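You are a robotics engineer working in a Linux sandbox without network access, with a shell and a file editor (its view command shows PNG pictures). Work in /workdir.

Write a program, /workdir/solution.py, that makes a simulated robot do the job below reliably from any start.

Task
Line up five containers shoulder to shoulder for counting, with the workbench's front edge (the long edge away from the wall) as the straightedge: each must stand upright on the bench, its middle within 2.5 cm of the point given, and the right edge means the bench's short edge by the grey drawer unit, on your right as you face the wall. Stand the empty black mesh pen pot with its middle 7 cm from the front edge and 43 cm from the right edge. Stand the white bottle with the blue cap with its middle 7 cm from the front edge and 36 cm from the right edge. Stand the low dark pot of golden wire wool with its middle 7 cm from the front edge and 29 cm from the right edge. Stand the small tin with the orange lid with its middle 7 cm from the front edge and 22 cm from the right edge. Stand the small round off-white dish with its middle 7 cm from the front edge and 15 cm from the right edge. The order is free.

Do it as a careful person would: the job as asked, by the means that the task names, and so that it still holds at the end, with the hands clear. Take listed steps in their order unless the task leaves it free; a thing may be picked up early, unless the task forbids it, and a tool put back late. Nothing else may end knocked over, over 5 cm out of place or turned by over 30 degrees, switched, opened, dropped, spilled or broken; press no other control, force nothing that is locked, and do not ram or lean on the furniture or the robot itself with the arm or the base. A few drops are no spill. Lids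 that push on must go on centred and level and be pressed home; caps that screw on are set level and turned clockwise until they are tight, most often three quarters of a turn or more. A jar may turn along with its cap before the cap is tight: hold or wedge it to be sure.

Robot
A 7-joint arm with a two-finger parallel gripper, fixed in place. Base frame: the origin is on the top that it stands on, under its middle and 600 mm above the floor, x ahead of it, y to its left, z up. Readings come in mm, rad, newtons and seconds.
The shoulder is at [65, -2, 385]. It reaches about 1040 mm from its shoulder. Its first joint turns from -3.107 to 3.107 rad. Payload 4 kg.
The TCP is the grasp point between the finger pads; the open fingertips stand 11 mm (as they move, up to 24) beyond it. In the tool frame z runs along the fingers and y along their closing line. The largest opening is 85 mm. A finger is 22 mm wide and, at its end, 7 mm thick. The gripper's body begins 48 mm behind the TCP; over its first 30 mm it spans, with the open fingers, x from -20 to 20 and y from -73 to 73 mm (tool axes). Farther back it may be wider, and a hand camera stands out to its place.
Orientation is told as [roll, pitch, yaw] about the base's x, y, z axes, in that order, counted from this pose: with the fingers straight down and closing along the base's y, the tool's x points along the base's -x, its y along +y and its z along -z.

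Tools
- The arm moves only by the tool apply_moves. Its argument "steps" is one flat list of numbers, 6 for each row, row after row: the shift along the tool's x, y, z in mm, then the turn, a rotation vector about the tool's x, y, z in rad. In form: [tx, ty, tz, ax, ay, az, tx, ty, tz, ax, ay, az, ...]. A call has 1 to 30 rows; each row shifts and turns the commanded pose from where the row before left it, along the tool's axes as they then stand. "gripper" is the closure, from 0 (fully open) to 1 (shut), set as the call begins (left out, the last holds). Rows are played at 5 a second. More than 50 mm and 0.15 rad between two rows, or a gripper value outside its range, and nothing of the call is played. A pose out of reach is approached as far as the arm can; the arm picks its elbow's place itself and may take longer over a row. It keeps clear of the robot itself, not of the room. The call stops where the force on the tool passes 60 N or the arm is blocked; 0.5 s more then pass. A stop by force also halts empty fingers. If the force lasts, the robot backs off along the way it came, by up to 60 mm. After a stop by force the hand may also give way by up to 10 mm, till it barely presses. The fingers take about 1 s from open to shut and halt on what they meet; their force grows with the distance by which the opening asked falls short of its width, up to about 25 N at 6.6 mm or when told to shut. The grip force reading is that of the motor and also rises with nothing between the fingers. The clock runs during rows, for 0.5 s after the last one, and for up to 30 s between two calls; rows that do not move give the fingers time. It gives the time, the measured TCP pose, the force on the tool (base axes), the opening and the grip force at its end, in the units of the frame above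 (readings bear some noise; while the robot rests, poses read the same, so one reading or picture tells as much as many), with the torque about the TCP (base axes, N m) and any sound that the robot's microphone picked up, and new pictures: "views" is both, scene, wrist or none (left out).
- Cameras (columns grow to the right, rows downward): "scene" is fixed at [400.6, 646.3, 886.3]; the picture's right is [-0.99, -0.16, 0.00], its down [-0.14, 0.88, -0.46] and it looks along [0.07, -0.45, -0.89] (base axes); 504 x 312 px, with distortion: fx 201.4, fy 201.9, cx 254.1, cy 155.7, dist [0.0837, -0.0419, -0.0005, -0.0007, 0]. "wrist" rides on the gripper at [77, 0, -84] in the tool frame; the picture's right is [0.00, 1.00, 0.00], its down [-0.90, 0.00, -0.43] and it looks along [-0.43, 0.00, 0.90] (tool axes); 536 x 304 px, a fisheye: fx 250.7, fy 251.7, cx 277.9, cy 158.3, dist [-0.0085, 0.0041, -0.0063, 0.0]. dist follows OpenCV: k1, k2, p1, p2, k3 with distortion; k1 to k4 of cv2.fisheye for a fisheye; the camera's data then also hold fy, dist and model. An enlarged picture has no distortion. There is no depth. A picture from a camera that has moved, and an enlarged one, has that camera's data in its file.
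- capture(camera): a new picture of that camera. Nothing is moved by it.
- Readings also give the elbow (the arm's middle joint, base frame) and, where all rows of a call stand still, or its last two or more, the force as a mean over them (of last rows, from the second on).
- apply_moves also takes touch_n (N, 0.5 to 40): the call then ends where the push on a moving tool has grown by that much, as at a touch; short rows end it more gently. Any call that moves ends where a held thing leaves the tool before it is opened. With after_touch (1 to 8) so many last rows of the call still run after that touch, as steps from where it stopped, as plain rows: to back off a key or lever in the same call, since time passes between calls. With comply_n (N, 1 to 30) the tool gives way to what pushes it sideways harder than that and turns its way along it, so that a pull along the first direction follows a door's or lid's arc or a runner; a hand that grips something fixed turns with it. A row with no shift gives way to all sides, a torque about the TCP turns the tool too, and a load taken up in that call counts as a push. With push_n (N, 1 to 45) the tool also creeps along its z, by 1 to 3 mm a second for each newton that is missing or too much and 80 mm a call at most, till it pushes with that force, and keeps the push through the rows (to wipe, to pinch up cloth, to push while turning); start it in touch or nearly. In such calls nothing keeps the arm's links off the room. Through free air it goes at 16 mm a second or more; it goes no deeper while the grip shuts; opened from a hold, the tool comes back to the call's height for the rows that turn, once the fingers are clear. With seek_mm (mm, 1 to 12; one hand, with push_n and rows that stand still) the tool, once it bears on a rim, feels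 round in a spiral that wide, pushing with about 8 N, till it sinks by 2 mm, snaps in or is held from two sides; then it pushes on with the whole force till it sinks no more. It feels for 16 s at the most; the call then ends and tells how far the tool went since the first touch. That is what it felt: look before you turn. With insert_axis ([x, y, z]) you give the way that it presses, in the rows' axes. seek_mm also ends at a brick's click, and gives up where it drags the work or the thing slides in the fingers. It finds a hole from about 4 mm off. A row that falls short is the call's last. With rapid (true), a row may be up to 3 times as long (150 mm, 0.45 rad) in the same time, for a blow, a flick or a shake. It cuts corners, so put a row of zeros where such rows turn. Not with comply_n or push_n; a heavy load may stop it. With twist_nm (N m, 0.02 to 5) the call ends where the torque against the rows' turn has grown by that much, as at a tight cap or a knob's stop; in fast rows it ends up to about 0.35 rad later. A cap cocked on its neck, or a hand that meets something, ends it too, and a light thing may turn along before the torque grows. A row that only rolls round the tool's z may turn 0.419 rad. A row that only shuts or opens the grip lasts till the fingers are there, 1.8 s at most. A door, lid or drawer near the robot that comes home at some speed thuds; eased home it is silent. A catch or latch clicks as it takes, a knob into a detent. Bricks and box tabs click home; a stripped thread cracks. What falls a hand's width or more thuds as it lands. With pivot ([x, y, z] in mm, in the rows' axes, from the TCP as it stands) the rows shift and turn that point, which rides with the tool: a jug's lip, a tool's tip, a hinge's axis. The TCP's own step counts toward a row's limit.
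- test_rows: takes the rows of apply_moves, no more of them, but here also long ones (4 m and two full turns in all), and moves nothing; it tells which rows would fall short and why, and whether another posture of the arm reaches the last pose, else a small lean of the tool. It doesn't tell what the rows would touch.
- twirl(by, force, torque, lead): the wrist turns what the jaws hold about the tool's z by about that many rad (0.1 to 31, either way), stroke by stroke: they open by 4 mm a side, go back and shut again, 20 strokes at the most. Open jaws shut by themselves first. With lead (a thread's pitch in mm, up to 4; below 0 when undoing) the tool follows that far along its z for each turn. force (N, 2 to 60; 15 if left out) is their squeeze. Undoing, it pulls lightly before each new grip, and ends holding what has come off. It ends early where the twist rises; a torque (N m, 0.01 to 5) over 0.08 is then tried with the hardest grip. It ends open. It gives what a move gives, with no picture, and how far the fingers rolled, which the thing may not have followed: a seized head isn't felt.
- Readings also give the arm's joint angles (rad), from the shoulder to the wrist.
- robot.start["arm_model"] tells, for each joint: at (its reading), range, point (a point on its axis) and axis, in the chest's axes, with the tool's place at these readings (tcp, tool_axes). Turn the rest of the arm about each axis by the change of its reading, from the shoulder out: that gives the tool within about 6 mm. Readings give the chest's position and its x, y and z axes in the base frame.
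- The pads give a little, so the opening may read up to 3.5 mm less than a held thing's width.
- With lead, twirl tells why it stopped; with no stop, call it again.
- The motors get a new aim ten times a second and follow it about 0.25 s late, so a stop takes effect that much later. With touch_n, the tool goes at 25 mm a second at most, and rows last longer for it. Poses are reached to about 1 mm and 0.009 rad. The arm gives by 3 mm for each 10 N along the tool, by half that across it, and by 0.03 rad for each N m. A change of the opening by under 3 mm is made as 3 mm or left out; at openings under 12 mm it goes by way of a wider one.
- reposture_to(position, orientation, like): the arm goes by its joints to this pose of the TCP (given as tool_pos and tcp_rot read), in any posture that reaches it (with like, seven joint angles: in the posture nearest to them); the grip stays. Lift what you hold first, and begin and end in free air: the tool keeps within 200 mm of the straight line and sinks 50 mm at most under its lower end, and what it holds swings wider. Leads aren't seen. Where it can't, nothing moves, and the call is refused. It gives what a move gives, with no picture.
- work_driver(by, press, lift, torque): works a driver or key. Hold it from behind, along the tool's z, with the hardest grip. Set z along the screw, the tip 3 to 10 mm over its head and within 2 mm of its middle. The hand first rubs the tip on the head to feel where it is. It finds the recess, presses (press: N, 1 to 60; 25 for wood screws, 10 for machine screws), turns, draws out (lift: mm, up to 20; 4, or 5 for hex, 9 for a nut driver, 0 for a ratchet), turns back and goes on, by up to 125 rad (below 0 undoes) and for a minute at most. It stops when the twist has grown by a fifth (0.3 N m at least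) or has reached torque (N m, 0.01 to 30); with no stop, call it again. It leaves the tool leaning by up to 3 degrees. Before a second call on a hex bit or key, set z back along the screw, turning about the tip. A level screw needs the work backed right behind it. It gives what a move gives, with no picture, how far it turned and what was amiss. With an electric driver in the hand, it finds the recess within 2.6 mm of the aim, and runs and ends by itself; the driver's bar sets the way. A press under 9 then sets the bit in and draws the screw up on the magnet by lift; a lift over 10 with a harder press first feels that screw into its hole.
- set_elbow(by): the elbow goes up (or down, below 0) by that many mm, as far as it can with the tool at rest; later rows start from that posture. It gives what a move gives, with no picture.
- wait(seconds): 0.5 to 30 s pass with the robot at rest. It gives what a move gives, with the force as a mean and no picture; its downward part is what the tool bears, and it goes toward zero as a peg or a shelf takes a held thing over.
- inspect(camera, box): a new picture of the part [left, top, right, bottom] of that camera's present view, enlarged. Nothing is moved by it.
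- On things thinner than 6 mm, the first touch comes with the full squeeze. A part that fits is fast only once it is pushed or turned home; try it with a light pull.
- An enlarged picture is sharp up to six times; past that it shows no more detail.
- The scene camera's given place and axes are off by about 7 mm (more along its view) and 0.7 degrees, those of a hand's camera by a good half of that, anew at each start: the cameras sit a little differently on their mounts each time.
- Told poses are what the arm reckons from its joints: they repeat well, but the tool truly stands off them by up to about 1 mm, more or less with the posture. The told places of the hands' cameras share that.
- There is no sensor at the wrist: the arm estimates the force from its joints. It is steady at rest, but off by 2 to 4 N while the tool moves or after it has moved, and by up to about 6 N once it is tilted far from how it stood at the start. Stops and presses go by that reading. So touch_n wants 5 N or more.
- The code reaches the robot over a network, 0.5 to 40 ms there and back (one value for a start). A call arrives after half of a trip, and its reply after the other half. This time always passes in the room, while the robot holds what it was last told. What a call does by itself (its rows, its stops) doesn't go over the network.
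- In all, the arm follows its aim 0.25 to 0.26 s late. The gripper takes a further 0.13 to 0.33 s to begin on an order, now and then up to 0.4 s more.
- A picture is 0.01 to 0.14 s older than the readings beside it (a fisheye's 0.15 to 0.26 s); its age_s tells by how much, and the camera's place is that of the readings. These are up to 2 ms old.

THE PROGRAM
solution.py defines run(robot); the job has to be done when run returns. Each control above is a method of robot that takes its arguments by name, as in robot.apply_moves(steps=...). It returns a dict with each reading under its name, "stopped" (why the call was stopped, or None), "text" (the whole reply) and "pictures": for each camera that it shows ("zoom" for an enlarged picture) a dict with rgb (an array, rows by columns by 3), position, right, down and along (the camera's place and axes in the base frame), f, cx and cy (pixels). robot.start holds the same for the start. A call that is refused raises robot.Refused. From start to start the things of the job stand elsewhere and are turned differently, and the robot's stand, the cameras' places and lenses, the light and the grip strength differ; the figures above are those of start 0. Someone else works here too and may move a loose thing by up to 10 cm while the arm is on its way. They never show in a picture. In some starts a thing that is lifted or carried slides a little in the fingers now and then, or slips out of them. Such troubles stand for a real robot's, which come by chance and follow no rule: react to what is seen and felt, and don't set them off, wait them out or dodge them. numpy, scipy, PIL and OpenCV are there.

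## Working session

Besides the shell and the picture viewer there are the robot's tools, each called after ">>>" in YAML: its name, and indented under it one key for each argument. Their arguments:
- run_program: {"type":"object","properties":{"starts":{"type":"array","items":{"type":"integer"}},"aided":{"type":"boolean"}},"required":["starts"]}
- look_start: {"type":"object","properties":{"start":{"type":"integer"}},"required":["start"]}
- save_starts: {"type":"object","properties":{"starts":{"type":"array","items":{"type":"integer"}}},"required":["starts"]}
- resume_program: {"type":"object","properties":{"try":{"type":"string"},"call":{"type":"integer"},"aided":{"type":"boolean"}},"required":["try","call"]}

Start 0 reads:
time_s: 0.0
tool_pos: [173.8, 426.0, 390.2]
tcp_rot: [0.001, 0.0, 0.0]
force: [0.0, 0.0, 0.0]
torque: [0.0, 0.0, 0.0]
gripper_width: 85.0
gripper_force: 0.1
joint angles: [1.241, 0.337, -0.094, 1.503, 0.031, 1.304, 1.805]
elbow: [109.8, 128.9, 781.9]
chest position: [-0.1, 0.0, 384.9]
chest axes: [[1.0, -0.0004, 0.0], [0.0004, 1.0, 0.0], [0.0, 0.0, 1.0]]
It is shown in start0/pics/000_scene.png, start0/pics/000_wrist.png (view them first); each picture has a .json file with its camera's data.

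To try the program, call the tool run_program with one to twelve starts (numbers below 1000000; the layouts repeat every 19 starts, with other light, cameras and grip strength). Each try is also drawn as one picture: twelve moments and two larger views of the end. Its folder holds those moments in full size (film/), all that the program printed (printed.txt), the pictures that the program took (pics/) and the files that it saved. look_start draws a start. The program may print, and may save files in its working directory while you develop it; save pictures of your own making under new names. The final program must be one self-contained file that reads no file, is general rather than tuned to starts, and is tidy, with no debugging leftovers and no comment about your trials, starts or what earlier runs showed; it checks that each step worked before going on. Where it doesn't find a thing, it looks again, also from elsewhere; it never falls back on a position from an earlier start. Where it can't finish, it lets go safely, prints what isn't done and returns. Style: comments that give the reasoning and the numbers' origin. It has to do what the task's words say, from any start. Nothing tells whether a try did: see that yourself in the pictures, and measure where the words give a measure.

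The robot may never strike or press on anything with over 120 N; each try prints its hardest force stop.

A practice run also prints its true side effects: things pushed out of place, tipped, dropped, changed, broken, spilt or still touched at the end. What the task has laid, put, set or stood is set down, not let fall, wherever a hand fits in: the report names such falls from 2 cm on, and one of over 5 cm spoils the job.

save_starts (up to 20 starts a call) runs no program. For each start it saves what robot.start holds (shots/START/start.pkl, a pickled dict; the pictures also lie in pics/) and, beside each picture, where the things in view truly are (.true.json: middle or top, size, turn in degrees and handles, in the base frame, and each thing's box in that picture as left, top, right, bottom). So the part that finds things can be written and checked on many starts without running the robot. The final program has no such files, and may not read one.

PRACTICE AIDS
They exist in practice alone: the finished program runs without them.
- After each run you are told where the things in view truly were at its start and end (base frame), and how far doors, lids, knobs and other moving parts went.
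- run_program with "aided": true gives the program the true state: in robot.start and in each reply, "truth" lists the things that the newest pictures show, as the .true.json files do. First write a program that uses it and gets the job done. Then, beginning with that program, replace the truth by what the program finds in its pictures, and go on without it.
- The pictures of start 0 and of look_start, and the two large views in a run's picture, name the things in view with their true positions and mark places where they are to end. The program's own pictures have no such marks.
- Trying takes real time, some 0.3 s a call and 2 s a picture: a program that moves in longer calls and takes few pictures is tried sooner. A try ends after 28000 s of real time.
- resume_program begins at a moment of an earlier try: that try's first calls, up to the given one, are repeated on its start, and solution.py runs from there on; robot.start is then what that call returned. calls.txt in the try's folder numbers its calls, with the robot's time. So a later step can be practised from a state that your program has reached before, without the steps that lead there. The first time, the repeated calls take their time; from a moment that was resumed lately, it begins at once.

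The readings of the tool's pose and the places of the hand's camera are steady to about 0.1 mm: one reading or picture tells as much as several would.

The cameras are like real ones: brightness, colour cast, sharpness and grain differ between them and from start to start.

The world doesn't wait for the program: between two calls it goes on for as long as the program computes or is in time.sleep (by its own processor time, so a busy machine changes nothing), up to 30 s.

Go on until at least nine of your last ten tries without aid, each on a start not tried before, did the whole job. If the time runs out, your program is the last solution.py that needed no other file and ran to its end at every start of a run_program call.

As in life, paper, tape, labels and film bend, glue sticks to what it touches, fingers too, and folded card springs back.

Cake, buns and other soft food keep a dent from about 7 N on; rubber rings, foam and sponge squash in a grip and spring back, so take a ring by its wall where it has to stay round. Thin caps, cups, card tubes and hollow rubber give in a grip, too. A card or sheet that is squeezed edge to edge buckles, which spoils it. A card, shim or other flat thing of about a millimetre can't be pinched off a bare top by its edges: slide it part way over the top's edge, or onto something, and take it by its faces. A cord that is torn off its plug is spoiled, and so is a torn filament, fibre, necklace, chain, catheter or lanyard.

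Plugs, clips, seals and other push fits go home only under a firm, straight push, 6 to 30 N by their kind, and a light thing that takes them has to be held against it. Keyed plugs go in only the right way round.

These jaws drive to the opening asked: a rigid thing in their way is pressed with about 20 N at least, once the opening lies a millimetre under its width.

```bash
cd /workdir; ls -laR . | head -50; cat start0/pics/*.json; nproc; free -g; python3 -c "import cv2, scipy, numpy; print(cv2.__version__, scipy.__version__, numpy.__version__)"; pip list 2>/dev/null
```

```text
.:
total 16
drwxr-xr-x  4 agent agent 4096 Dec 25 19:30 .
drwxr-xr-x 22 root  root  4096 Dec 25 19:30 ..
drwxr-xr-x  2 agent agent 4096 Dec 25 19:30 pics
drwxr-xr-x  3 agent agent 4096 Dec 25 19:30 start0

./pics:
total 8
drwxr-xr-x 2 agent agent 4096 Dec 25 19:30 .
drwxr-xr-x 4 agent agent 4096 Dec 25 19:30 ..

./start0:
total 12
drwxr-xr-x 3 agent agent 4096 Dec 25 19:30 .
drwxr-xr-x 4 agent agent 4096 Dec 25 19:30 ..
drwxr-xr-x 2 agent agent 4096 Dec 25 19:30 pics

./start0/pics:
total 472
drwxr-xr-x 2 agent agent   4096 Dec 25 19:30 .
drwxr-xr-x 3 agent agent   4096 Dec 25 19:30 ..
-rw-r--r-- 1 agent agent    276 Jan  1  1970 000_scene.json
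-rw-r--r-- 1 agent agent 232423 Jan  1  1970 000_scene.png
-rw-r--r-- 1 agent agent    263 Jan  1  1970 000_wrist.json
-rw-r--r-- 1 agent agent 231047 Jan  1  1970 000_wrist.png
{"position": [400.6, 646.3, 886.3], "right": [-0.9869, -0.1615, 0.0], "down": [-0.1437, 0.8781, -0.4564], "along": [0.0737, -0.4504, -0.8898], "f": 201.4, "cx": 254.1, "cy": 155.7, "fy": 201.9, "dist": [0.0837, -0.0419, -0.0005, -0.0007, 0], "model": "radial", "age_s": 0.042}{"position": [95.8, 425.1, 474.4], "right": [-0.0011, 1.0, 0.0013], "down": [0.903, 0.0005, 0.4298], "along": [0.4298, 0.0016, -0.903], "f": 250.7, "cx": 277.9, "cy": 158.3, "fy": 251.7, "dist": [-0.0085, 0.0041, -0.0063, 0.0], "model": "fisheye", "age_s": 0.188}2
               total        used        free      shared  buff/cache   available
Mem:               3           0           3           0           0           3
Swap:              0           0           0
4.12.0 1.16.1 2.3.5
```

View /workdir/start0/pics/000_scene.png

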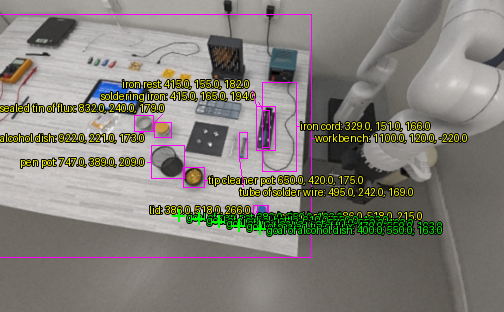

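View /workdir/start0/pics/000_wrist.png

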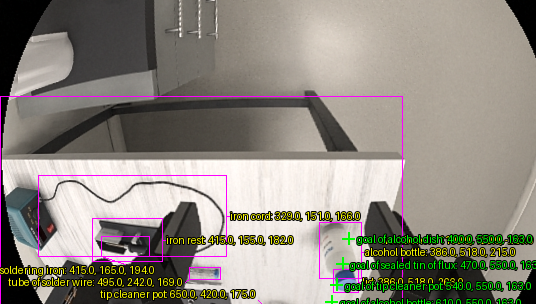

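>>> save_starts:
  starts: [0,1,2,3,4,5,6,7,8,9,10,11,12,13,14,15,16,17,18]

```text
shots/0: start.pkl, pics/000_scene.true.json, pics/000_wrist.true.json
shots/1: start.pkl, pics/000_scene.true.json, pics/000_wrist.true.json
shots/2: start.pkl, pics/000_scene.true.json, pics/000_wrist.true.json
shots/3: start.pkl, pics/000_scene.true.json, pics/000_wrist.true.json
shots/4: start.pkl, pics/000_scene.true.json, pics/000_wrist.true.json
shots/5: start.pkl, pics/000_scene.true.json, pics/000_wrist.true.json
shots/6: start.pkl, pics/000_scene.true.json, pics/000_wrist.true.json
shots/7: start.pkl, pics/000_scene.true.json, pics/000_wrist.true.json
shots/8: start.pkl, pics/000_scene.true.json, pics/000_wrist.true.json
shots/9: start.pkl, pics/000_scene.true.json, pics/000_wrist.true.json
shots/10: start.pkl, pics/000_scene.true.json, pics/000_wrist.true.json
shots/11: start.pkl, pics/000_scene.true.json, pics/000_wrist.true.json
shots/12: start.pkl, pics/000_scene.true.json, pics/000_wrist.true.json
shots/13: start.pkl, pics/000_scene.true.json, pics/000_wrist.true.json
shots/14: start.pkl, pics/000_scene.true.json, pics/000_wrist.true.json
shots/15: start.pkl, pics/000_scene.true.json, pics/000_wrist.true.json
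shots/16: start.pkl, pics/000_scene.true.json, pics/000_wrist.true.json
shots/17: start.pkl, pics/000_scene.true.json, pics/000_wrist.true.json
shots/18: start.pkl, pics/000_scene.true.json, pics/000_wrist.true.json
```

```bash
cd /workdir; ls shots/0 shots/0/pics; cat shots/0/pics/000_scene.true.json; echo; cat shots/0/pics/000_wrist.true.json; echo; python3 -c "
import pickle
s=pickle.load(open('shots/0/start.pkl','rb'))
for k,v in s.items():
    if k=='pictures':
        for c,p in v.items(): print(c,{a:(b if a!='rgb' else b.shape) for a,b in p.items()})
    else: print(k,v)
"
```

```text
shots/0:
pics
start.pkl

shots/0/pics:
000_scene.json
000_scene.png
000_scene.true.json
000_wrist.json
000_wrist.png
000_wrist.true.json
{"time_s": 0.0, "things": [{"name": "pen pot", "centre": [747.0, 389.0, 209.0], "size": [80.0, 80.0, 98.0], "yaw": -9.0, "tilt": 0, "foot_top_z": [160.0, 258.0], "box": [151, 145, 184, 178]}, {"name": "workbench", "centre": [1100.0, 120.0, -220.0], "size": [1700.0, 1000.0, 760.0], "yaw": 180.0, "tilt": 0, "foot_top_z": [-600.0, 160.0], "box": [-10, 14, 311, 257]}, {"name": "alcohol bottle", "centre": [386.0, 518.0, 215.0], "size": [46.0, 46.0, 110.0], "yaw": 0.0, "tilt": 0, "foot_top_z": [160.0, 270.0], "box": [253, 205, 268, 224]}, {"name": "tip cleaner pot", "centre": [650.0, 420.0, 175.0], "size": [68.0, 68.0, 30.0], "yaw": 180.0, "tilt": 0, "foot_top_z": [160.0, 190.0], "box": [183, 167, 204, 187]}, {"name": "sealed tin of flux", "centre": [832.0, 240.0, 179.0], "size": [54.0, 54.0, 38.0], "yaw": -88.0, "tilt": 0, "foot_top_z": [160.0, 198.0], "box": [154, 122, 171, 137]}, {"name": "alcohol dish", "centre": [922.0, 221.0, 173.0], "size": [66.0, 64.0, 25.0], "yaw": -160.0, "tilt": 0, "foot_top_z": [160.0, 185.0], "box": [134, 115, 153, 131]}, {"name":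 "lid", "centre": [386.0, 518.0, 266.0], "size": [29.0, 29.0, 17.0], "yaw": 0.0, "tilt": 0, "foot_top_z": [257.0, 274.0], "box": [257, 205, 267, 216]}, {"name": "iron cord", "centre": [329.0, 151.0, 166.0], "corners": [[343.0, -119.0, 177.0], [400.0, 316.0, 173.0], [319.0, 321.0, 162.0], [343.0, -119.0, 177.0]], "top_z": 194.0, "box": [262, 82, 296, 171]}, {"name": "soldering iron", "centre": [415.0, 165.0, 194.0], "size": [180.0, 21.0, 21.0], "yaw": -90.0, "tilt": 0, "foot_top_z": [183.0, 204.0], "box": [262, 110, 269, 147]}, {"name": "tube of solder wire", "centre": [495.0, 242.0, 169.0], "size": [128.0, 20.0, 17.0], "yaw": -90.0, "tilt": 0, "foot_top_z": [160.0, 177.0], "box": [239, 132, 247, 158]}, {"name": "iron rest", "centre": [415.0, 155.0, 182.0], "size": [190.0, 60.0, 44.0], "yaw": -90.0, "tilt": 0, "foot_top_z": [160.0, 204.0], "box": [256, 106, 275, 150]}]}
{"time_s": 0.0, "things": [{"name": "pen pot", "centre": [747.0, 389.0, 209.0], "size": [80.0, 80.0, 98.0], "yaw": -9.0, "tilt": 0, "foot_top_z": [160.0, 258.0]}, {"name": "workbench", "centre": [1100.0, 120.0, -220.0], "size": [1700.0, 1000.0, 760.0], "yaw": 180.0, "tilt": 0, "foot_top_z": [-600.0, 160.0], "box": [0, 96, 402, 384]}, {"name": "alcohol bottle", "centre": [386.0, 518.0, 215.0], "size": [46.0, 46.0, 110.0], "yaw": 0.0, "tilt": 0, "foot_top_z": [160.0, 270.0], "box": [319, 222, 361, 278]}, {"name": "tip cleaner pot", "centre": [650.0, 420.0, 175.0], "size": [68.0, 68.0, 30.0], "yaw": 180.0, "tilt": 0, "foot_top_z": [160.0, 190.0], "box": [262, 304, 292, 323]}, {"name": "sealed tin of flux", "centre": [832.0, 240.0, 179.0], "size": [54.0, 54.0, 38.0], "yaw": -88.0, "tilt": 0, "foot_top_z": [160.0, 198.0]}, {"name": "alcohol dish", "centre": [922.0, 221.0, 173.0], "size": [66.0, 64.0, 25.0], "yaw":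 -160.0, "tilt": 0, "foot_top_z": [160.0, 185.0]}, {"name": "lid", "centre": [386.0, 518.0, 266.0], "size": [29.0, 29.0, 17.0], "yaw": 0.0, "tilt": 0, "foot_top_z": [257.0, 274.0], "box": [333, 269, 358, 292]}, {"name": "iron cord", "centre": [329.0, 151.0, 166.0], "corners": [[343.0, -119.0, 177.0], [400.0, 316.0, 173.0], [319.0, 321.0, 162.0], [343.0, -119.0, 177.0]], "top_z": 194.0, "box": [38, 175, 226, 256]}, {"name": "soldering iron", "centre": [415.0, 165.0, 194.0], "size": [180.0, 21.0, 21.0], "yaw": -90.0, "tilt": 0, "foot_top_z": [183.0, 204.0], "box": [101, 236, 149, 256]}, {"name": "tube of solder wire", "centre": [495.0, 242.0, 169.0], "size": [128.0, 20.0, 17.0], "yaw": -90.0, "tilt": 0, "foot_top_z": [160.0, 177.0], "box": [189, 267, 220, 279]}, {"name": "iron rest", "centre": [415.0, 155.0, 182.0], "size": [190.0, 60.0, 44.0], "yaw": -90.0, "tilt": 0, "foot_top_z": [160.0, 204.0], "box": [92, 218, 162, 261]}]}
stopped None
text time_s: 0.0
tool_pos: [173.8, 426.0, 390.2]
tcp_rot: [0.001, 0.0, 0.0]
force: [0.0, 0.0, 0.0]
torque: [0.0, 0.0, 0.0]
gripper_width: 85.0
gripper_force: 0.1
joint angles: [1.241, 0.337, -0.094, 1.503, 0.031, 1.304, 1.805]
elbow: [109.8, 128.9, 781.9]
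chest position: [-0.1, 0.0, 384.9]
chest axes: [[1.0, -0.0004, 0.0], [0.0004, 1.0, 0.0], [0.0, 0.0, 1.0]]
time_s 0.0
tool_pos [173.8, 426.0, 390.2]
tcp_rot [0.001, 0.0, 0.0]
force [0.0, 0.0, 0.0]
torque [0.0, 0.0, 0.0]
gripper_width 85.0
gripper_force 0.1
joint angles [1.241, 0.337, -0.094, 1.503, 0.031, 1.304, 1.805]
elbow [109.8, 128.9, 781.9]
chest position [-0.1, 0.0, 384.9]
chest axes [[1.0, -0.0004, 0.0], [0.0004, 1.0, 0.0], [0.0, 0.0, 1.0]]
scene {'position': array([400.6, 646.3, 886.3]), 'right': array([-0.9869, -0.1615,  0.    ]), 'down': array([-0.1437,  0.8781, -0.4564]), 'along': array([ 0.0737, -0.4504, -0.8898]), 'f': 201.4, 'cx': 254.1, 'cy': 155.7, 'fy': 201.9, 'dist': array([ 0.0837, -0.0419, -0.0005, -0.0007,  0.    ]), 'model': 'radial', 'age_s': 0.042, 'rgb': (312, 504, 3)}
wrist {'position': array([ 95.8, 425.1, 474.4]), 'right': array([-0.0011,  1.    ,  0.0013]), 'down': array([9.030e-01, 5.000e-04, 4.298e-01]), 'along': array([ 0.4298,  0.0016, -0.903 ]), 'f': 250.7, 'cx': 277.9, 'cy': 158.3, 'fy': 251.7, 'dist': array([-0.0085,  0.0041, -0.0063,  0.    ]), 'model': 'fisheye', 'age_s': 0.188, 'rgb': (304, 536, 3)}
arm_model {'at': [1.24058, 0.33632, -0.0939, 1.5022, 0.03211, 1.30359, 1.80432], 'range': [[-3.05433, 3.05433], [-2.19911, 2.19911], [-3.05433, 3.05433], [0.03491, 2.53073], [-3.05433, 3.05433], [-2.04204, 2.04204], [-3.05433, 3.05433]], 'point': [[60.0, 0.0, -128.3], [65.1, -1.7, 0.0], [93.6, 61.9, 198.6], [110.0, 129.1, 397.4], [150.2, 326.2, 342.8], [173.7, 425.7, 314.9], [173.6, 425.9, 147.5]], 'axis': [[0.0, 0.0, 1.0], [-0.946, 0.3243, 0.0], [-0.107, -0.3122, -0.944], [-0.9705, 0.2392, 0.0309], [-0.223, -0.9387, 0.2631], [-0.9729, 0.2311, -0.0001], [-0.0003, -0.001, 1.0]], 'slides': [False, False, False, False, False, False, False],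 'tcp': [173.6, 426.0, 5.4], 'tool_axes': [[-1.0, -0.0004, -0.0003], [-0.0004, 1.0, 0.001], [0.0003, 0.001, -1.0]]}
```

```bash
cd /workdir; python3 -c "
import pickle,json,numpy as np
for i in range(19):
    s=pickle.load(open(f'shots/{i}/start.pkl','rb'))
    t=json.load(open(f'shots/{i}/pics/000_scene.true.json'))
    p=s['pictures']['scene']
    print(i,s['tool_pos'],s['tcp_rot'],s['chest position'],s['chest axes'][0],p['position'],p['along'],p['f'],p['rgb'].shape, s['pictures']['wrist']['f'])
    for th in t['things']:
        if 'size' in th: print('    ',th['name'],th['centre'],th['size'],th['yaw'],th['foot_top_z'])
"
python3 -c "
import cv2,numpy as np
ims=[cv2.imread(f'/workdir/shots/{i}/pics/000_scene.png') for i in range(19)]
ims.append(ims[0]*0)
for k in range(0,20,10):
    rows=[np.hstack([cv2.resize(im[0:280,0:380],None,fx=1,fy=1) for im in ims[k+j:k+j+5]]) for j in (0,5)]
    cv2.imwrite(f'/workdir/pics/m{k}.png',np.vstack(rows))
cv2.imwrite('/workdir/pics/s0.png',cv2.resize(ims[0],None,fx=3,fy=3,interpolation=cv2.INTER_CUBIC))
"
```

```text
0 [173.8, 426.0, 390.2] [0.001, 0.0, 0.0] [-0.1, 0.0, 384.9] [1.0, -0.0004, 0.0] [400.6 646.3 886.3] [ 0.0737 -0.4504 -0.8898] 201.4 (312, 504, 3) 250.7
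     pen pot [747.0, 389.0, 209.0] [80.0, 80.0, 98.0] -9.0 [160.0, 258.0]
     workbench [1100.0, 120.0, -220.0] [1700.0, 1000.0, 760.0] 180.0 [-600.0, 160.0]
     alcohol bottle [386.0, 518.0, 215.0] [46.0, 46.0, 110.0] 0.0 [160.0, 270.0]
     tip cleaner pot [650.0, 420.0, 175.0] [68.0, 68.0, 30.0] 180.0 [160.0, 190.0]
     sealed tin of flux [832.0, 240.0, 179.0] [54.0, 54.0, 38.0] -88.0 [160.0, 198.0]
     alcohol dish [922.0, 221.0, 173.0] [66.0, 64.0, 25.0] -160.0 [160.0, 185.0]
     lid [386.0, 518.0, 266.0] [29.0, 29.0, 17.0] 0.0 [257.0, 274.0]
     soldering iron [415.0, 165.0, 194.0] [180.0, 21.0, 21.0] -90.0 [183.0, 204.0]
     tube of solder wire [495.0, 242.0, 169.0] [128.0, 20.0, 17.0] -90.0 [160.0, 177.0]
     iron rest [415.0, 155.0, 182.0] [190.0, 60.0, 44.0] -90.0 [160.0, 204.0]
1 [135.6, 351.0, 477.4] [0.0, 0.0, 0.0] [-0.1, 0.0, 384.8] [1.0, -0.0004, 0.0] [399.  646.2 886.4] [-0.1298 -0.4666 -0.8749] 254.4 (312, 504, 3) 250.7
     pen pot [820.0, 390.0, 209.0] [80.0, 80.0, 98.0] 180.0 [160.0, 258.0]
     workbench [1100.0, 70.0, -220.0] [1700.0, 1000.0, 760.0] 180.0 [-600.0, 160.0]
     alcohol bottle [352.0, 324.0, 215.0] [46.0, 46.0, 110.0] 158.0 [160.0, 270.0]
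     tip cleaner pot [650.0, 370.0, 175.0] [68.0, 68.0, 30.0] 180.0 [160.0, 190.0]
     sealed tin of flux [856.0, 200.0, 179.0] [54.0, 54.0, 38.0] 104.0 [160.0, 198.0]
     alcohol dish [869.0, 65.0, 173.0] [66.0, 64.0, 25.0] -180.0 [160.0, 185.0]
     lid [352.0, 324.0, 266.0] [29.0, 29.0, 17.0] 158.0 [257.0, 274.0]
2 [428.4, 9.9, 434.8] [0.0, -0.002, -0.002] [0.1, 0.1, 384.7] [1.0, -0.0004, 0.0] [ 53.7 646.2 887.4] [ 0.4558 -0.4732 -0.7538] 229.2 (312, 504, 3) 250.7
     pen pot [789.0, 436.0, 209.0] [80.0, 80.0, 98.0] 92.0 [160.0, 258.0]
     workbench [1100.0, 120.0, -220.0] [1700.0, 1000.0, 760.0] 180.0 [-600.0, 160.0]
     alcohol bottle [338.0, 445.0, 215.0] [46.0, 46.0, 110.0] 166.0 [160.0, 270.0]
     tip cleaner pot [650.0, 420.0, 175.0] [68.0, 68.0, 30.0] 180.0 [160.0, 190.0]
     sealed tin of flux [830.0, 328.0, 179.0] [54.0, 54.0, 38.0] -5.0 [160.0, 198.0]
     alcohol dish [837.0, 98.0, 173.0] [66.0, 64.0, 25.0] 179.0 [160.0, 185.0]
     soldering iron [415.0, 165.0, 194.0] [180.0, 21.0, 21.0] -90.0 [183.0, 204.0]
     iron rest [415.0, 155.0, 182.0] [190.0, 60.0, 44.0] -90.0 [160.0, 204.0]
     soldering station [385.0, -190.0, 204.0] [120.0, 130.0, 88.0] 180.0 [160.0, 248.0]
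     fume fan [640.0, -135.0, 246.0] [150.0, 90.0, 172.0] 180.0 [160.0, 332.0]
     parts tray [640.0, 80.0, 166.0] [194.0, 88.0, 11.0] 180.0 [160.0, 171.0]
     tube of solder wire [495.0, 242.0, 169.0] [128.0, 20.0, 17.0] -90.0 [160.0, 177.0]
3 [419.1, -56.4, 453.1] [-0.002, -0.002, 0.0] [0.1, -0.2, 384.6] [1.0, -0.0004, 0.0] [220.6 645.4 886.9] [ 0.0728 -0.572  -0.817 ] 202.7 (312, 504, 3) 250.7
     pen pot [876.0, 425.0, 209.0] [80.0, 80.0, 98.0] 97.0 [160.0, 258.0]
     workbench [1100.0, 120.0, -220.0] [1700.0, 1000.0, 760.0] 180.0 [-600.0, 160.0]
     alcohol bottle [534.0, 495.0, 215.0] [46.0, 46.0, 110.0] -178.0 [160.0, 270.0]
     tip cleaner pot [650.0, 420.0, 175.0] [68.0, 68.0, 30.0] 180.0 [160.0, 190.0]
     sealed tin of flux [813.0, 237.0, 179.0] [54.0, 54.0, 38.0] 10.0 [160.0, 198.0]
     alcohol dish [986.0, 267.0, 173.0] [66.0, 64.0, 25.0] 89.0 [160.0, 185.0]
     soldering station [385.0, -190.0, 204.0] [120.0, 130.0, 88.0] 180.0 [160.0, 248.0]
     fume fan [640.0, -135.0, 246.0] [150.0, 90.0, 172.0] 180.0 [160.0, 332.0]
     soldering station plug [480.0, -388.0, 330.0] [36.0, 40.0, 43.0] 180.0 [310.0, 350.0]
     iron rest [415.0, 155.0, 182.0] [190.0, 60.0, 44.0] -90.0 [160.0, 204.0]
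     soldering iron [415.0, 165.0, 194.0] [180.0, 21.0, 21.0] -90.0 [183.0, 204.0]
4 [479.7, -111.2, 452.0] [0.0, -0.004, 0.001] [0.3, 0.0, 384.6] [1.0, -0.0004, 0.0] [ 55.4 648.6 887.5] [ 0.6559 -0.1665 -0.7363] 202.4 (312, 504, 3) 250.7
     pen pot [808.0, 391.0, 209.0] [80.0, 80.0, 98.0] -88.0 [160.0, 258.0]
     workbench [1150.0, 120.0, -220.0] [1700.0, 1000.0, 760.0] 180.0 [-600.0, 160.0]
     alcohol bottle [547.0, 459.0, 215.0] [46.0, 46.0, 110.0] 164.0 [160.0, 270.0]
     tip cleaner pot [700.0, 420.0, 175.0] [68.0, 68.0, 30.0] 180.0 [160.0, 190.0]
     sealed tin of flux [996.0, 348.0, 179.0] [54.0, 54.0, 38.0] 90.0 [160.0, 198.0]
     alcohol dish [901.0, 57.0, 173.0] [66.0, 64.0, 25.0] 172.0 [160.0, 185.0]
     soldering station [435.0, -190.0, 204.0] [120.0, 130.0, 88.0] 180.0 [160.0, 248.0]
     soldering station plug [530.0, -388.0, 330.0] [36.0, 40.0, 43.0] 180.0 [310.0, 350.0]
     fume fan [690.0, -135.0, 246.0] [150.0, 90.0, 172.0] 180.0 [160.0, 332.0]
     fume fan plug [730.0, -388.0, 330.0] [36.0, 40.0, 43.0] 180.0 [310.0, 350.0]
     iron rest [465.0, 155.0, 182.0] [190.0, 60.0, 44.0] -90.0 [160.0, 204.0]
     soldering iron [465.0, 165.0, 194.0] [180.0, 21.0, 21.0] -90.0 [183.0, 204.0]
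5 [202.3, 317.1, 485.9] [0.0, 0.0, 0.0] [0.1, 0.0, 384.7] [1.0, -0.0004, 0.0] [400.5 498.1 885.6] [ 0.0697 -0.2347 -0.9696] 213.0 (312, 504, 3) 250.7
     pen pot [820.0, 390.0, 209.0] [80.0, 80.0, 98.0] 180.0 [160.0, 258.0]
     workbench [1100.0, 70.0, -220.0] [1700.0, 1000.0, 760.0] 180.0 [-600.0, 160.0]
     alcohol bottle [497.0, 309.0, 215.0] [46.0, 46.0, 110.0] -175.0 [160.0, 270.0]
     tip cleaner pot [650.0, 370.0, 175.0] [68.0, 68.0, 30.0] 180.0 [160.0, 190.0]
     sealed tin of flux [888.0, 134.0, 179.0] [54.0, 54.0, 38.0] 89.0 [160.0, 198.0]
     alcohol dish [816.0, -10.0, 173.0] [66.0, 64.0, 25.0] -16.0 [160.0, 185.0]
     lid [497.0, 309.0, 266.0] [29.0, 29.0, 17.0] -175.0 [257.0, 274.0]
     soldering iron [415.0, 115.0, 194.0] [180.0, 21.0, 21.0] -90.0 [183.0, 204.0]
     iron rest [415.0, 105.0, 182.0] [190.0, 60.0, 44.0] -90.0 [160.0, 204.0]
     tube of solder wire [495.0, 192.0, 169.0] [128.0, 20.0, 17.0] -90.0 [160.0, 177.0]
6 [454.6, 66.6, 478.4] [0.0, 0.0, -0.002] [0.1, 0.0, 384.9] [1.0, -0.0004, 0.0] [ 53.3 496.3 727. ] [ 0.3994 -0.4556 -0.7956] 196.8 (312, 504, 3) 250.7
     pen pot [877.0, 478.0, 209.0] [80.0, 80.0, 98.0] -87.0 [160.0, 258.0]
     workbench [1100.0, 170.0, -220.0] [1700.0, 1000.0, 760.0] 180.0 [-600.0, 160.0]
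     alcohol bottle [577.0, 515.0, 215.0] [46.0, 46.0, 110.0] 97.0 [160.0, 270.0]
     tip cleaner pot [650.0, 470.0, 175.0] [68.0, 68.0, 30.0] 180.0 [160.0, 190.0]
     sealed tin of flux [820.0, 350.0, 179.0] [54.0, 54.0, 38.0] 180.0 [160.0, 198.0]
     alcohol dish [882.0, 125.0, 173.0] [66.0, 64.0, 25.0] -73.0 [160.0, 185.0]
     soldering iron [415.0, 215.0, 194.0] [180.0, 21.0, 21.0] -90.0 [183.0, 204.0]
     iron rest [415.0, 205.0, 182.0] [190.0, 60.0, 44.0] -90.0 [160.0, 204.0]
     soldering station [385.0, -140.0, 204.0] [120.0, 130.0, 88.0] 180.0 [160.0, 248.0]
     fume fan [640.0, -85.0, 246.0] [150.0, 90.0, 172.0] 180.0 [160.0, 332.0]
     parts tray [640.0, 130.0, 166.0] [194.0, 88.0, 11.0] 180.0 [160.0, 171.0]
     tube of solder wire [495.0, 292.0, 169.0] [128.0, 20.0, 17.0] -90.0 [160.0, 177.0]
7 [419.1, -0.3, 470.2] [0.0, -0.002, 0.002] [-0.0, -0.1, 384.7] [1.0, 0.0, 0.0] [ 219.5 -495.3  889.4] [-0.0627  0.5779 -0.8137] 196.9 (312, 504, 3) 250.7
     pen pot [926.0, -355.0, 209.0] [80.0, 80.0, 98.0] -47.0 [160.0, 258.0]
     workbench [863.0, -693.0, -220.0] [1700.0, 1000.0, 760.0] 135.0 [-600.0, 160.0]
     alcohol bottle [660.0, 103.0, 215.0] [46.0, 46.0, 110.0] -57.0 [160.0, 270.0]
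     tip cleaner pot [757.0, -163.0, 175.0] [68.0, 68.0, 30.0] 135.0 [160.0, 190.0]
     sealed tin of flux [722.0, -350.0, 179.0] [54.0, 54.0, 38.0] 138.0 [160.0, 198.0]
     alcohol dish [753.0, -530.0, 173.0] [66.0, 64.0, 25.0] -136.0 [160.0, 185.0]
     soldering iron [410.0, -177.0, 194.0] [180.0, 21.0, 21.0] -135.0 [183.0, 204.0]
     lid [660.0, 103.0, 266.0] [29.0, 29.0, 17.0] -57.0 [257.0, 274.0]
     iron rest [403.0, -184.0, 182.0] [190.0, 60.0, 44.0] -135.0 [160.0, 204.0]
     tube of solder wire [521.0, -179.0, 169.0] [128.0, 20.0, 17.0] -135.0 [160.0, 177.0]
     tweezers [556.0, -209.0, 165.0] [120.0, 5.0, 9.0] -135.0 [160.0, 169.0]
     magnetic post [592.0, -285.0, 173.0] [16.0, 16.0, 20.0] 135.0 [163.0, 183.0]
8 [314.4, 301.2, 376.2] [0.0, -0.002, -0.002] [0.2, -0.1, 384.9] [1.0, -0.0004, 0.0] [400.4 647.3 885.8] [ 0.0483 -0.328  -0.9434] 216.1 (312, 504, 3) 250.7
     pen pot [801.0, 460.0, 209.0] [80.0, 80.0, 98.0] -1.0 [160.0, 258.0]
     workbench [1100.0, 170.0, -220.0] [1700.0, 1000.0, 760.0] 180.0 [-600.0, 160.0]
     alcohol bottle [501.0, 598.0, 215.0] [46.0, 46.0, 110.0] 85.0 [160.0, 270.0]
     tip cleaner pot [650.0, 470.0, 175.0] [68.0, 68.0, 30.0] 180.0 [160.0, 190.0]
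     sealed tin of flux [767.0, 293.0, 179.0] [54.0, 54.0, 38.0] 169.0 [160.0, 198.0]
     alcohol dish [848.0, 130.0, 173.0] [66.0, 64.0, 25.0] 174.0 [160.0, 185.0]
     soldering iron [415.0, 215.0, 194.0] [180.0, 21.0, 21.0] -90.0 [183.0, 204.0]
     iron rest [415.0, 205.0, 182.0] [190.0, 60.0, 44.0] -90.0 [160.0, 204.0]
     tube of solder wire [495.0, 292.0, 169.0] [128.0, 20.0, 17.0] -90.0 [160.0, 177.0]
     tweezers [541.0, 295.0, 165.0] [120.0, 5.0, 9.0] -90.0 [160.0, 169.0]
     lid [501.0, 598.0, 266.0] [29.0, 29.0, 17.0] 85.0 [257.0, 274.0]
     magnetic post [620.0, 267.0, 173.0] [16.0, 16.0, 20.0] 180.0 [163.0, 183.0]
     magnetic post [632.0, 320.0, 173.0] [16.0, 16.0, 20.0] 180.0 [163.0, 183.0]
     steel holder plate [650.0, 290.0, 162.0] [150.0, 150.0, 3.0] 180.0 [160.0, 163.0]
9 [196.8, 415.4, 424.1] [0.0, 0.0, 0.0] [0.1, 0.2, 384.8] [1.0, -0.0004, 0.0] [400.8 646.  726.4] [ 0.0943 -0.4861 -0.8688] 210.1 (312, 504, 3) 250.7
     pen pot [853.0, 429.0, 209.0] [80.0, 80.0, 98.0] -172.0 [160.0, 258.0]
     workbench [1100.0, 120.0, -220.0] [1700.0, 1000.0, 760.0] 180.0 [-600.0, 160.0]
     alcohol bottle [403.0, 472.0, 215.0] [46.0, 46.0, 110.0] 3.0 [160.0, 270.0]
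     tip cleaner pot [650.0, 420.0, 175.0] [68.0, 68.0, 30.0] 180.0 [160.0, 190.0]
     sealed tin of flux [828.0, 274.0, 179.0] [54.0, 54.0, 38.0] 74.0 [160.0, 198.0]
     alcohol dish [800.0, 177.0, 173.0] [66.0, 64.0, 25.0] 1.0 [160.0, 185.0]
     lid [403.0, 472.0, 266.0] [29.0, 29.0, 17.0] 3.0 [257.0, 274.0]
     soldering iron [415.0, 165.0, 194.0] [180.0, 21.0, 21.0] -90.0 [183.0, 204.0]
     tube of solder wire [495.0, 242.0, 169.0] [128.0, 20.0, 17.0] -90.0 [160.0, 177.0]
     iron rest [415.0, 155.0, 182.0] [190.0, 60.0, 44.0] -90.0 [160.0, 204.0]
10 [510.7, 153.0, 456.9] [0.002, 0.0, 0.0] [0.1, 0.0, 384.9] [1.0, 0.0, 0.0] [224.1 647.4 887. ] [ 0.4975 -0.3218 -0.8056] 240.1 (312, 504, 3) 250.7
     pen pot [900.0, 394.0, 209.0] [80.0, 80.0, 98.0] 179.0 [160.0, 258.0]
     workbench [1100.0, 70.0, -220.0] [1700.0, 1000.0, 760.0] 180.0 [-600.0, 160.0]
     alcohol bottle [471.0, 551.0, 215.0] [46.0, 46.0, 110.0] 95.0 [160.0, 270.0]
     tip cleaner pot [650.0, 370.0, 175.0] [68.0, 68.0, 30.0] -180.0 [160.0, 190.0]
     sealed tin of flux [787.0, 259.0, 179.0] [54.0, 54.0, 38.0] 177.0 [160.0, 198.0]
     alcohol dish [821.0, 123.0, 173.0] [66.0, 64.0, 25.0] 17.0 [160.0, 185.0]
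     soldering iron [415.0, 115.0, 194.0] [180.0, 21.0, 21.0] -90.0 [183.0, 204.0]
     tube of solder wire [495.0, 192.0, 169.0] [128.0, 20.0, 17.0] -90.0 [160.0, 177.0]
     tweezers [541.0, 195.0, 165.0] [120.0, 5.0, 9.0] -90.0 [160.0, 169.0]
     iron rest [415.0, 105.0, 182.0] [190.0, 60.0, 44.0] -90.0 [160.0, 204.0]
     magnetic post [620.0, 167.0, 173.0] [16.0, 16.0, 20.0] 180.0 [163.0, 183.0]
     magnetic post [632.0, 220.0, 173.0] [16.0, 16.0, 20.0] 180.0 [163.0, 183.0]
     magnetic post [668.0, 160.0, 173.0] [16.0, 16.0, 20.0] 180.0 [163.0, 183.0]
     steel holder plate [650.0, 190.0, 162.0] [150.0, 150.0, 3.0] 180.0 [160.0, 163.0]
     magnetic post [680.0, 212.0, 173.0] [16.0, 16.0, 20.0] 180.0 [163.0, 183.0]
11 [223.7, 401.6, 414.0] [0.0, 0.0, -0.002] [-0.1, -0.0, 384.8] [1.0, -0.0004, 0.0] [399.1 497.  886. ] [-0.107  -0.3686 -0.9234] 235.8 (312, 504, 3) 250.7
     pen pot [813.0, 339.0, 209.0] [80.0, 80.0, 98.0] -86.0 [160.0, 258.0]
     workbench [1100.0, 70.0, -220.0] [1700.0, 1000.0, 760.0] 180.0 [-600.0, 160.0]
     alcohol bottle [525.0, 535.0, 215.0] [46.0, 46.0, 110.0] -4.0 [160.0, 270.0]
     tip cleaner pot [650.0, 370.0, 175.0] [68.0, 68.0, 30.0] 180.0 [160.0, 190.0]
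     sealed tin of flux [902.0, 242.0, 179.0] [54.0, 54.0, 38.0] 68.0 [160.0, 198.0]
     alcohol dish [863.0, -48.0, 173.0] [66.0, 64.0, 25.0] 1.0 [160.0, 185.0]
     lid [525.0, 535.0, 266.0] [29.0, 29.0, 17.0] -4.0 [257.0, 274.0]
     soldering iron [415.0, 115.0, 194.0] [180.0, 21.0, 21.0] -90.0 [183.0, 204.0]
     tube of solder wire [495.0, 192.0, 169.0] [128.0, 20.0, 17.0] -90.0 [160.0, 177.0]
     iron rest [415.0, 105.0, 182.0] [190.0, 60.0, 44.0] -90.0 [160.0, 204.0]
     tweezers [541.0, 195.0, 165.0] [120.0, 5.0, 9.0] -90.0 [160.0, 169.0]
12 [158.4, 393.1, 473.6] [0.0, 0.0, 0.0] [-0.1, 0.0, 384.6] [1.0, -0.0004, 0.0] [399.9 498.3 885.5] [-0.0085 -0.2065 -0.9784] 199.5 (312, 504, 3) 250.7
     pen pot [820.0, 440.0, 209.0] [80.0, 80.0, 98.0] 180.0 [160.0, 258.0]
     workbench [1100.0, 120.0, -220.0] [1700.0, 1000.0, 760.0] 180.0 [-600.0, 160.0]
     alcohol bottle [433.0, 396.0, 215.0] [46.0, 46.0, 110.0] 72.0 [160.0, 270.0]
     tip cleaner pot [650.0, 420.0, 175.0] [68.0, 68.0, 30.0] 180.0 [160.0, 190.0]
     sealed tin of flux [943.0, 318.0, 179.0] [54.0, 54.0, 38.0] -82.0 [160.0, 198.0]
     alcohol dish [792.0, 85.0, 173.0] [66.0, 64.0, 25.0] 98.0 [160.0, 185.0]
     lid [433.0, 396.0, 266.0] [29.0, 29.0, 17.0] 72.0 [257.0, 274.0]
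     soldering iron [415.0, 165.0, 194.0] [180.0, 21.0, 21.0] -90.0 [183.0, 204.0]
13 [453.6, 209.4, 417.7] [0.0, 0.0, -0.002] [0.1, -0.0, 384.9] [1.0, -0.0004, 0.0] [ 52.7 644.3 728.3] [ 0.325  -0.7001 -0.6357] 201.7 (312, 504, 3) 250.7
     pen pot [821.0, 450.0, 209.0] [80.0, 80.0, 98.0] -88.0 [160.0, 258.0]
     workbench [1150.0, 120.0, -220.0] [1700.0, 1000.0, 760.0] 180.0 [-600.0, 160.0]
     alcohol bottle [501.0, 591.0, 215.0] [46.0, 46.0, 110.0] -98.0 [160.0, 270.0]
     tip cleaner pot [700.0, 420.0, 175.0] [68.0, 68.0, 30.0] 180.0 [160.0, 190.0]
     sealed tin of flux [992.0, 318.0, 179.0] [54.0, 54.0, 38.0] -9.0 [160.0, 198.0]
     alcohol dish [827.0, 257.0, 173.0] [66.0, 64.0, 25.0] 176.0 [160.0, 185.0]
     soldering iron [465.0, 165.0, 194.0] [180.0, 21.0, 21.0] -90.0 [183.0, 204.0]
     iron rest [465.0, 155.0, 182.0] [190.0, 60.0, 44.0] -90.0 [160.0, 204.0]
     tube of solder wire [545.0, 242.0, 169.0] [128.0, 20.0, 17.0] -90.0 [160.0, 177.0]
     tweezers [591.0, 245.0, 165.0] [120.0, 5.0, 9.0] -90.0 [160.0, 169.0]
     magnetic post [670.0, 217.0, 173.0] [16.0, 16.0, 20.0] 180.0 [163.0, 183.0]
     magnetic post [682.0, 270.0, 173.0] [16.0, 16.0, 20.0] 180.0 [163.0, 183.0]
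     steel holder plate [700.0, 240.0, 162.0] [150.0, 150.0, 3.0] 180.0 [160.0, 163.0]
     magnetic post [718.0, 210.0, 173.0] [16.0, 16.0, 20.0] 180.0 [163.0, 183.0]
14 [371.3, 62.5, 483.3] [0.002, 0.0, 0.0] [-0.1, 0.1, 384.8] [1.0, -0.0004, 0.0] [224.3 647.4 887. ] [ 0.5176 -0.3172 -0.7946] 200.2 (312, 504, 3) 250.7
     pen pot [803.0, 414.0, 209.0] [80.0, 80.0, 98.0] 176.0 [160.0, 258.0]
     workbench [1100.0, 120.0, -220.0] [1700.0, 1000.0, 760.0] 180.0 [-600.0, 160.0]
     alcohol bottle [533.0, 452.0, 215.0] [46.0, 46.0, 110.0] 84.0 [160.0, 270.0]
     tip cleaner pot [650.0, 420.0, 175.0] [68.0, 68.0, 30.0] 180.0 [160.0, 190.0]
     sealed tin of flux [887.0, 346.0, 179.0] [54.0, 54.0, 38.0] -1.0 [160.0, 198.0]
     alcohol dish [904.0, 257.0, 173.0] [66.0, 64.0, 25.0] -19.0 [160.0, 185.0]
     soldering iron [415.0, 165.0, 194.0] [180.0, 21.0, 21.0] -90.0 [183.0, 204.0]
     iron rest [415.0, 155.0, 182.0] [190.0, 60.0, 44.0] -90.0 [160.0, 204.0]
     soldering station [385.0, -190.0, 204.0] [120.0, 130.0, 88.0] 180.0 [160.0, 248.0]
     tube of solder wire [495.0, 242.0, 169.0] [128.0, 20.0, 17.0] -90.0 [160.0, 177.0]
     tweezers [541.0, 245.0, 165.0] [120.0, 5.0, 9.0] -90.0 [160.0, 169.0]
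15 [445.3, -85.8, 412.8] [-0.001, -0.002, -0.002] [-0.1, 0.3, 384.8] [1.0, -0.0004, 0.0] [224.2 498.1 726.8] [ 0.5141 -0.2414 -0.823 ] 215.7 (312, 504, 3) 250.7
     pen pot [819.0, 349.0, 209.0] [80.0, 80.0, 98.0] -95.0 [160.0, 258.0]
     workbench [1150.0, 70.0, -220.0] [1700.0, 1000.0, 760.0] 180.0 [-600.0, 160.0]
     alcohol bottle [435.0, 450.0, 215.0] [46.0, 46.0, 110.0] 98.0 [160.0, 270.0]
     tip cleaner pot [700.0, 370.0, 175.0] [68.0, 68.0, 30.0] 180.0 [160.0, 190.0]
     sealed tin of flux [1002.0, 185.0, 179.0] [54.0, 54.0, 38.0] -85.0 [160.0, 198.0]
     alcohol dish [899.0, 45.0, 173.0] [66.0, 64.0, 25.0] 168.0 [160.0, 185.0]
     soldering station [435.0, -240.0, 204.0] [120.0, 130.0, 88.0] 180.0 [160.0, 248.0]
     iron rest [465.0, 105.0, 182.0] [190.0, 60.0, 44.0] -90.0 [160.0, 204.0]
     soldering iron [465.0, 115.0, 194.0] [180.0, 21.0, 21.0] -90.0 [183.0, 204.0]
     fume fan [690.0, -185.0, 246.0] [150.0, 90.0, 172.0] 180.0 [160.0, 332.0]
     soldering station plug [530.0, -438.0, 330.0] [36.0, 40.0, 43.0] 180.0 [310.0, 350.0]
     parts tray [690.0, 30.0, 166.0] [194.0, 88.0, 11.0] 180.0 [160.0, 171.0]
16 [399.8, 226.9, 457.5] [0.0, 0.0, 0.0] [0.1, -0.0, 384.7] [1.0, -0.0004, 0.0] [ 52.6 496.3 886.7] [ 0.3118 -0.4524 -0.8355] 202.8 (312, 504, 3) 250.7
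     pen pot [750.0, 394.0, 209.0] [80.0, 80.0, 98.0] -88.0 [160.0, 258.0]
     workbench [1100.0, 120.0, -220.0] [1700.0, 1000.0, 760.0] 180.0 [-600.0, 160.0]
     alcohol bottle [542.0, 363.0, 215.0] [46.0, 46.0, 110.0] 94.0 [160.0, 270.0]
     tip cleaner pot [650.0, 420.0, 175.0] [68.0, 68.0, 30.0] 180.0 [160.0, 190.0]
     sealed tin of flux [851.0, 347.0, 179.0] [54.0, 54.0, 38.0] 180.0 [160.0, 198.0]
     alcohol dish [784.0, 211.0, 173.0] [66.0, 64.0, 25.0] -162.0 [160.0, 185.0]
     soldering iron [415.0, 165.0, 194.0] [180.0, 21.0, 21.0] -90.0 [183.0, 204.0]
     lid [542.0, 363.0, 266.0] [29.0, 29.0, 17.0] 94.0 [257.0, 274.0]
     iron rest [415.0, 155.0, 182.0] [190.0, 60.0, 44.0] -90.0 [160.0, 204.0]
     tube of solder wire [495.0, 242.0, 169.0] [128.0, 20.0, 17.0] -90.0 [160.0, 177.0]
     tweezers [541.0, 245.0, 165.0] [120.0, 5.0, 9.0] -90.0 [160.0, 169.0]
     magnetic post [620.0, 217.0, 173.0] [16.0, 16.0, 20.0] 180.0 [163.0, 183.0]
     magnetic post [632.0, 270.0, 173.0] [16.0, 16.0, 20.0] 180.0 [163.0, 183.0]
     steel holder plate [650.0, 240.0, 162.0] [150.0, 150.0, 3.0] 180.0 [160.0, 163.0]
17 [281.8, 333.9, 403.8] [0.0, 0.0, -0.002] [-0.0, -0.1, 384.7] [1.0, -0.0004, 0.0] [398.8 496.8 886.1] [-0.147  -0.3881 -0.9098] 204.2 (312, 504, 3) 250.7
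     pen pot [820.0, 440.0, 209.0] [80.0, 80.0, 98.0] 180.0 [160.0, 258.0]
     workbench [1100.0, 120.0, -220.0] [1700.0, 1000.0, 760.0] 180.0 [-600.0, 160.0]
     alcohol bottle [565.0, 458.0, 215.0] [46.0, 46.0, 110.0] 68.0 [160.0, 270.0]
     tip cleaner pot [650.0, 420.0, 175.0] [68.0, 68.0, 30.0] 180.0 [160.0, 190.0]
     sealed tin of flux [861.0, 65.0, 179.0] [54.0, 54.0, 38.0] 19.0 [160.0, 198.0]
     alcohol dish [953.0, 240.0, 173.0] [66.0, 64.0, 25.0] -90.0 [160.0, 185.0]
     soldering iron [415.0, 165.0, 194.0] [180.0, 21.0, 21.0] -90.0 [183.0, 204.0]
     iron rest [415.0, 155.0, 182.0] [190.0, 60.0, 44.0] -90.0 [160.0, 204.0]
     tube of solder wire [495.0, 242.0, 169.0] [128.0, 20.0, 17.0] -90.0 [160.0, 177.0]
     lid [565.0, 458.0, 266.0] [29.0, 29.0, 17.0] 68.0 [257.0, 274.0]
     tweezers [541.0, 245.0, 165.0] [120.0, 5.0, 9.0] -90.0 [160.0, 169.0]
     magnetic post [632.0, 270.0, 173.0] [16.0, 16.0, 20.0] 180.0 [163.0, 183.0]
     magnetic post [620.0, 217.0, 173.0] [16.0, 16.0, 20.0] 180.0 [163.0, 183.0]
     brass wool [650.0, 420.0, 178.0] [54.0, 54.0, 28.0] 180.0 [164.0, 192.0]
18 [487.8, -83.3, 424.6] [0.0, 0.0, -0.002] [0.1, -0.0, 384.9] [1.0, -0.0004, 0.0] [ 54.  645.5 728. ] [ 0.4879 -0.5448 -0.682 ] 233.7 (312, 504, 3) 250.7
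     pen pot [850.0, 395.0, 209.0] [80.0, 80.0, 98.0] -10.0 [160.0, 258.0]
     workbench [1100.0, 120.0, -220.0] [1700.0, 1000.0, 760.0] 180.0 [-600.0, 160.0]
     alcohol bottle [351.0, 429.0, 215.0] [46.0, 46.0, 110.0] 179.0 [160.0, 270.0]
     tip cleaner pot [650.0, 420.0, 175.0] [68.0, 68.0, 30.0] 180.0 [160.0, 190.0]
     sealed tin of flux [903.0, 282.0, 179.0] [54.0, 54.0, 38.0] -3.0 [160.0, 198.0]
     alcohol dish [916.0, 6.0, 173.0] [66.0, 64.0, 25.0] -176.0 [160.0, 185.0]
     fume fan [640.0, -135.0, 246.0] [150.0, 90.0, 172.0] 180.0 [160.0, 332.0]
     soldering station [385.0, -190.0, 204.0] [120.0, 130.0, 88.0] 180.0 [160.0, 248.0]
     soldering station plug [480.0, -388.0, 330.0] [36.0, 40.0, 43.0] 180.0 [310.0, 350.0]
     parts tray [640.0, 80.0, 166.0] [194.0, 88.0, 11.0] 180.0 [160.0, 171.0]
     iron rest [415.0, 155.0, 182.0] [190.0, 60.0, 44.0] -90.0 [160.0, 204.0]
     usb-a socket [708.0, 51.0, 167.0] [16.0, 13.0, 6.0] -90.0 [164.0, 170.0]
```

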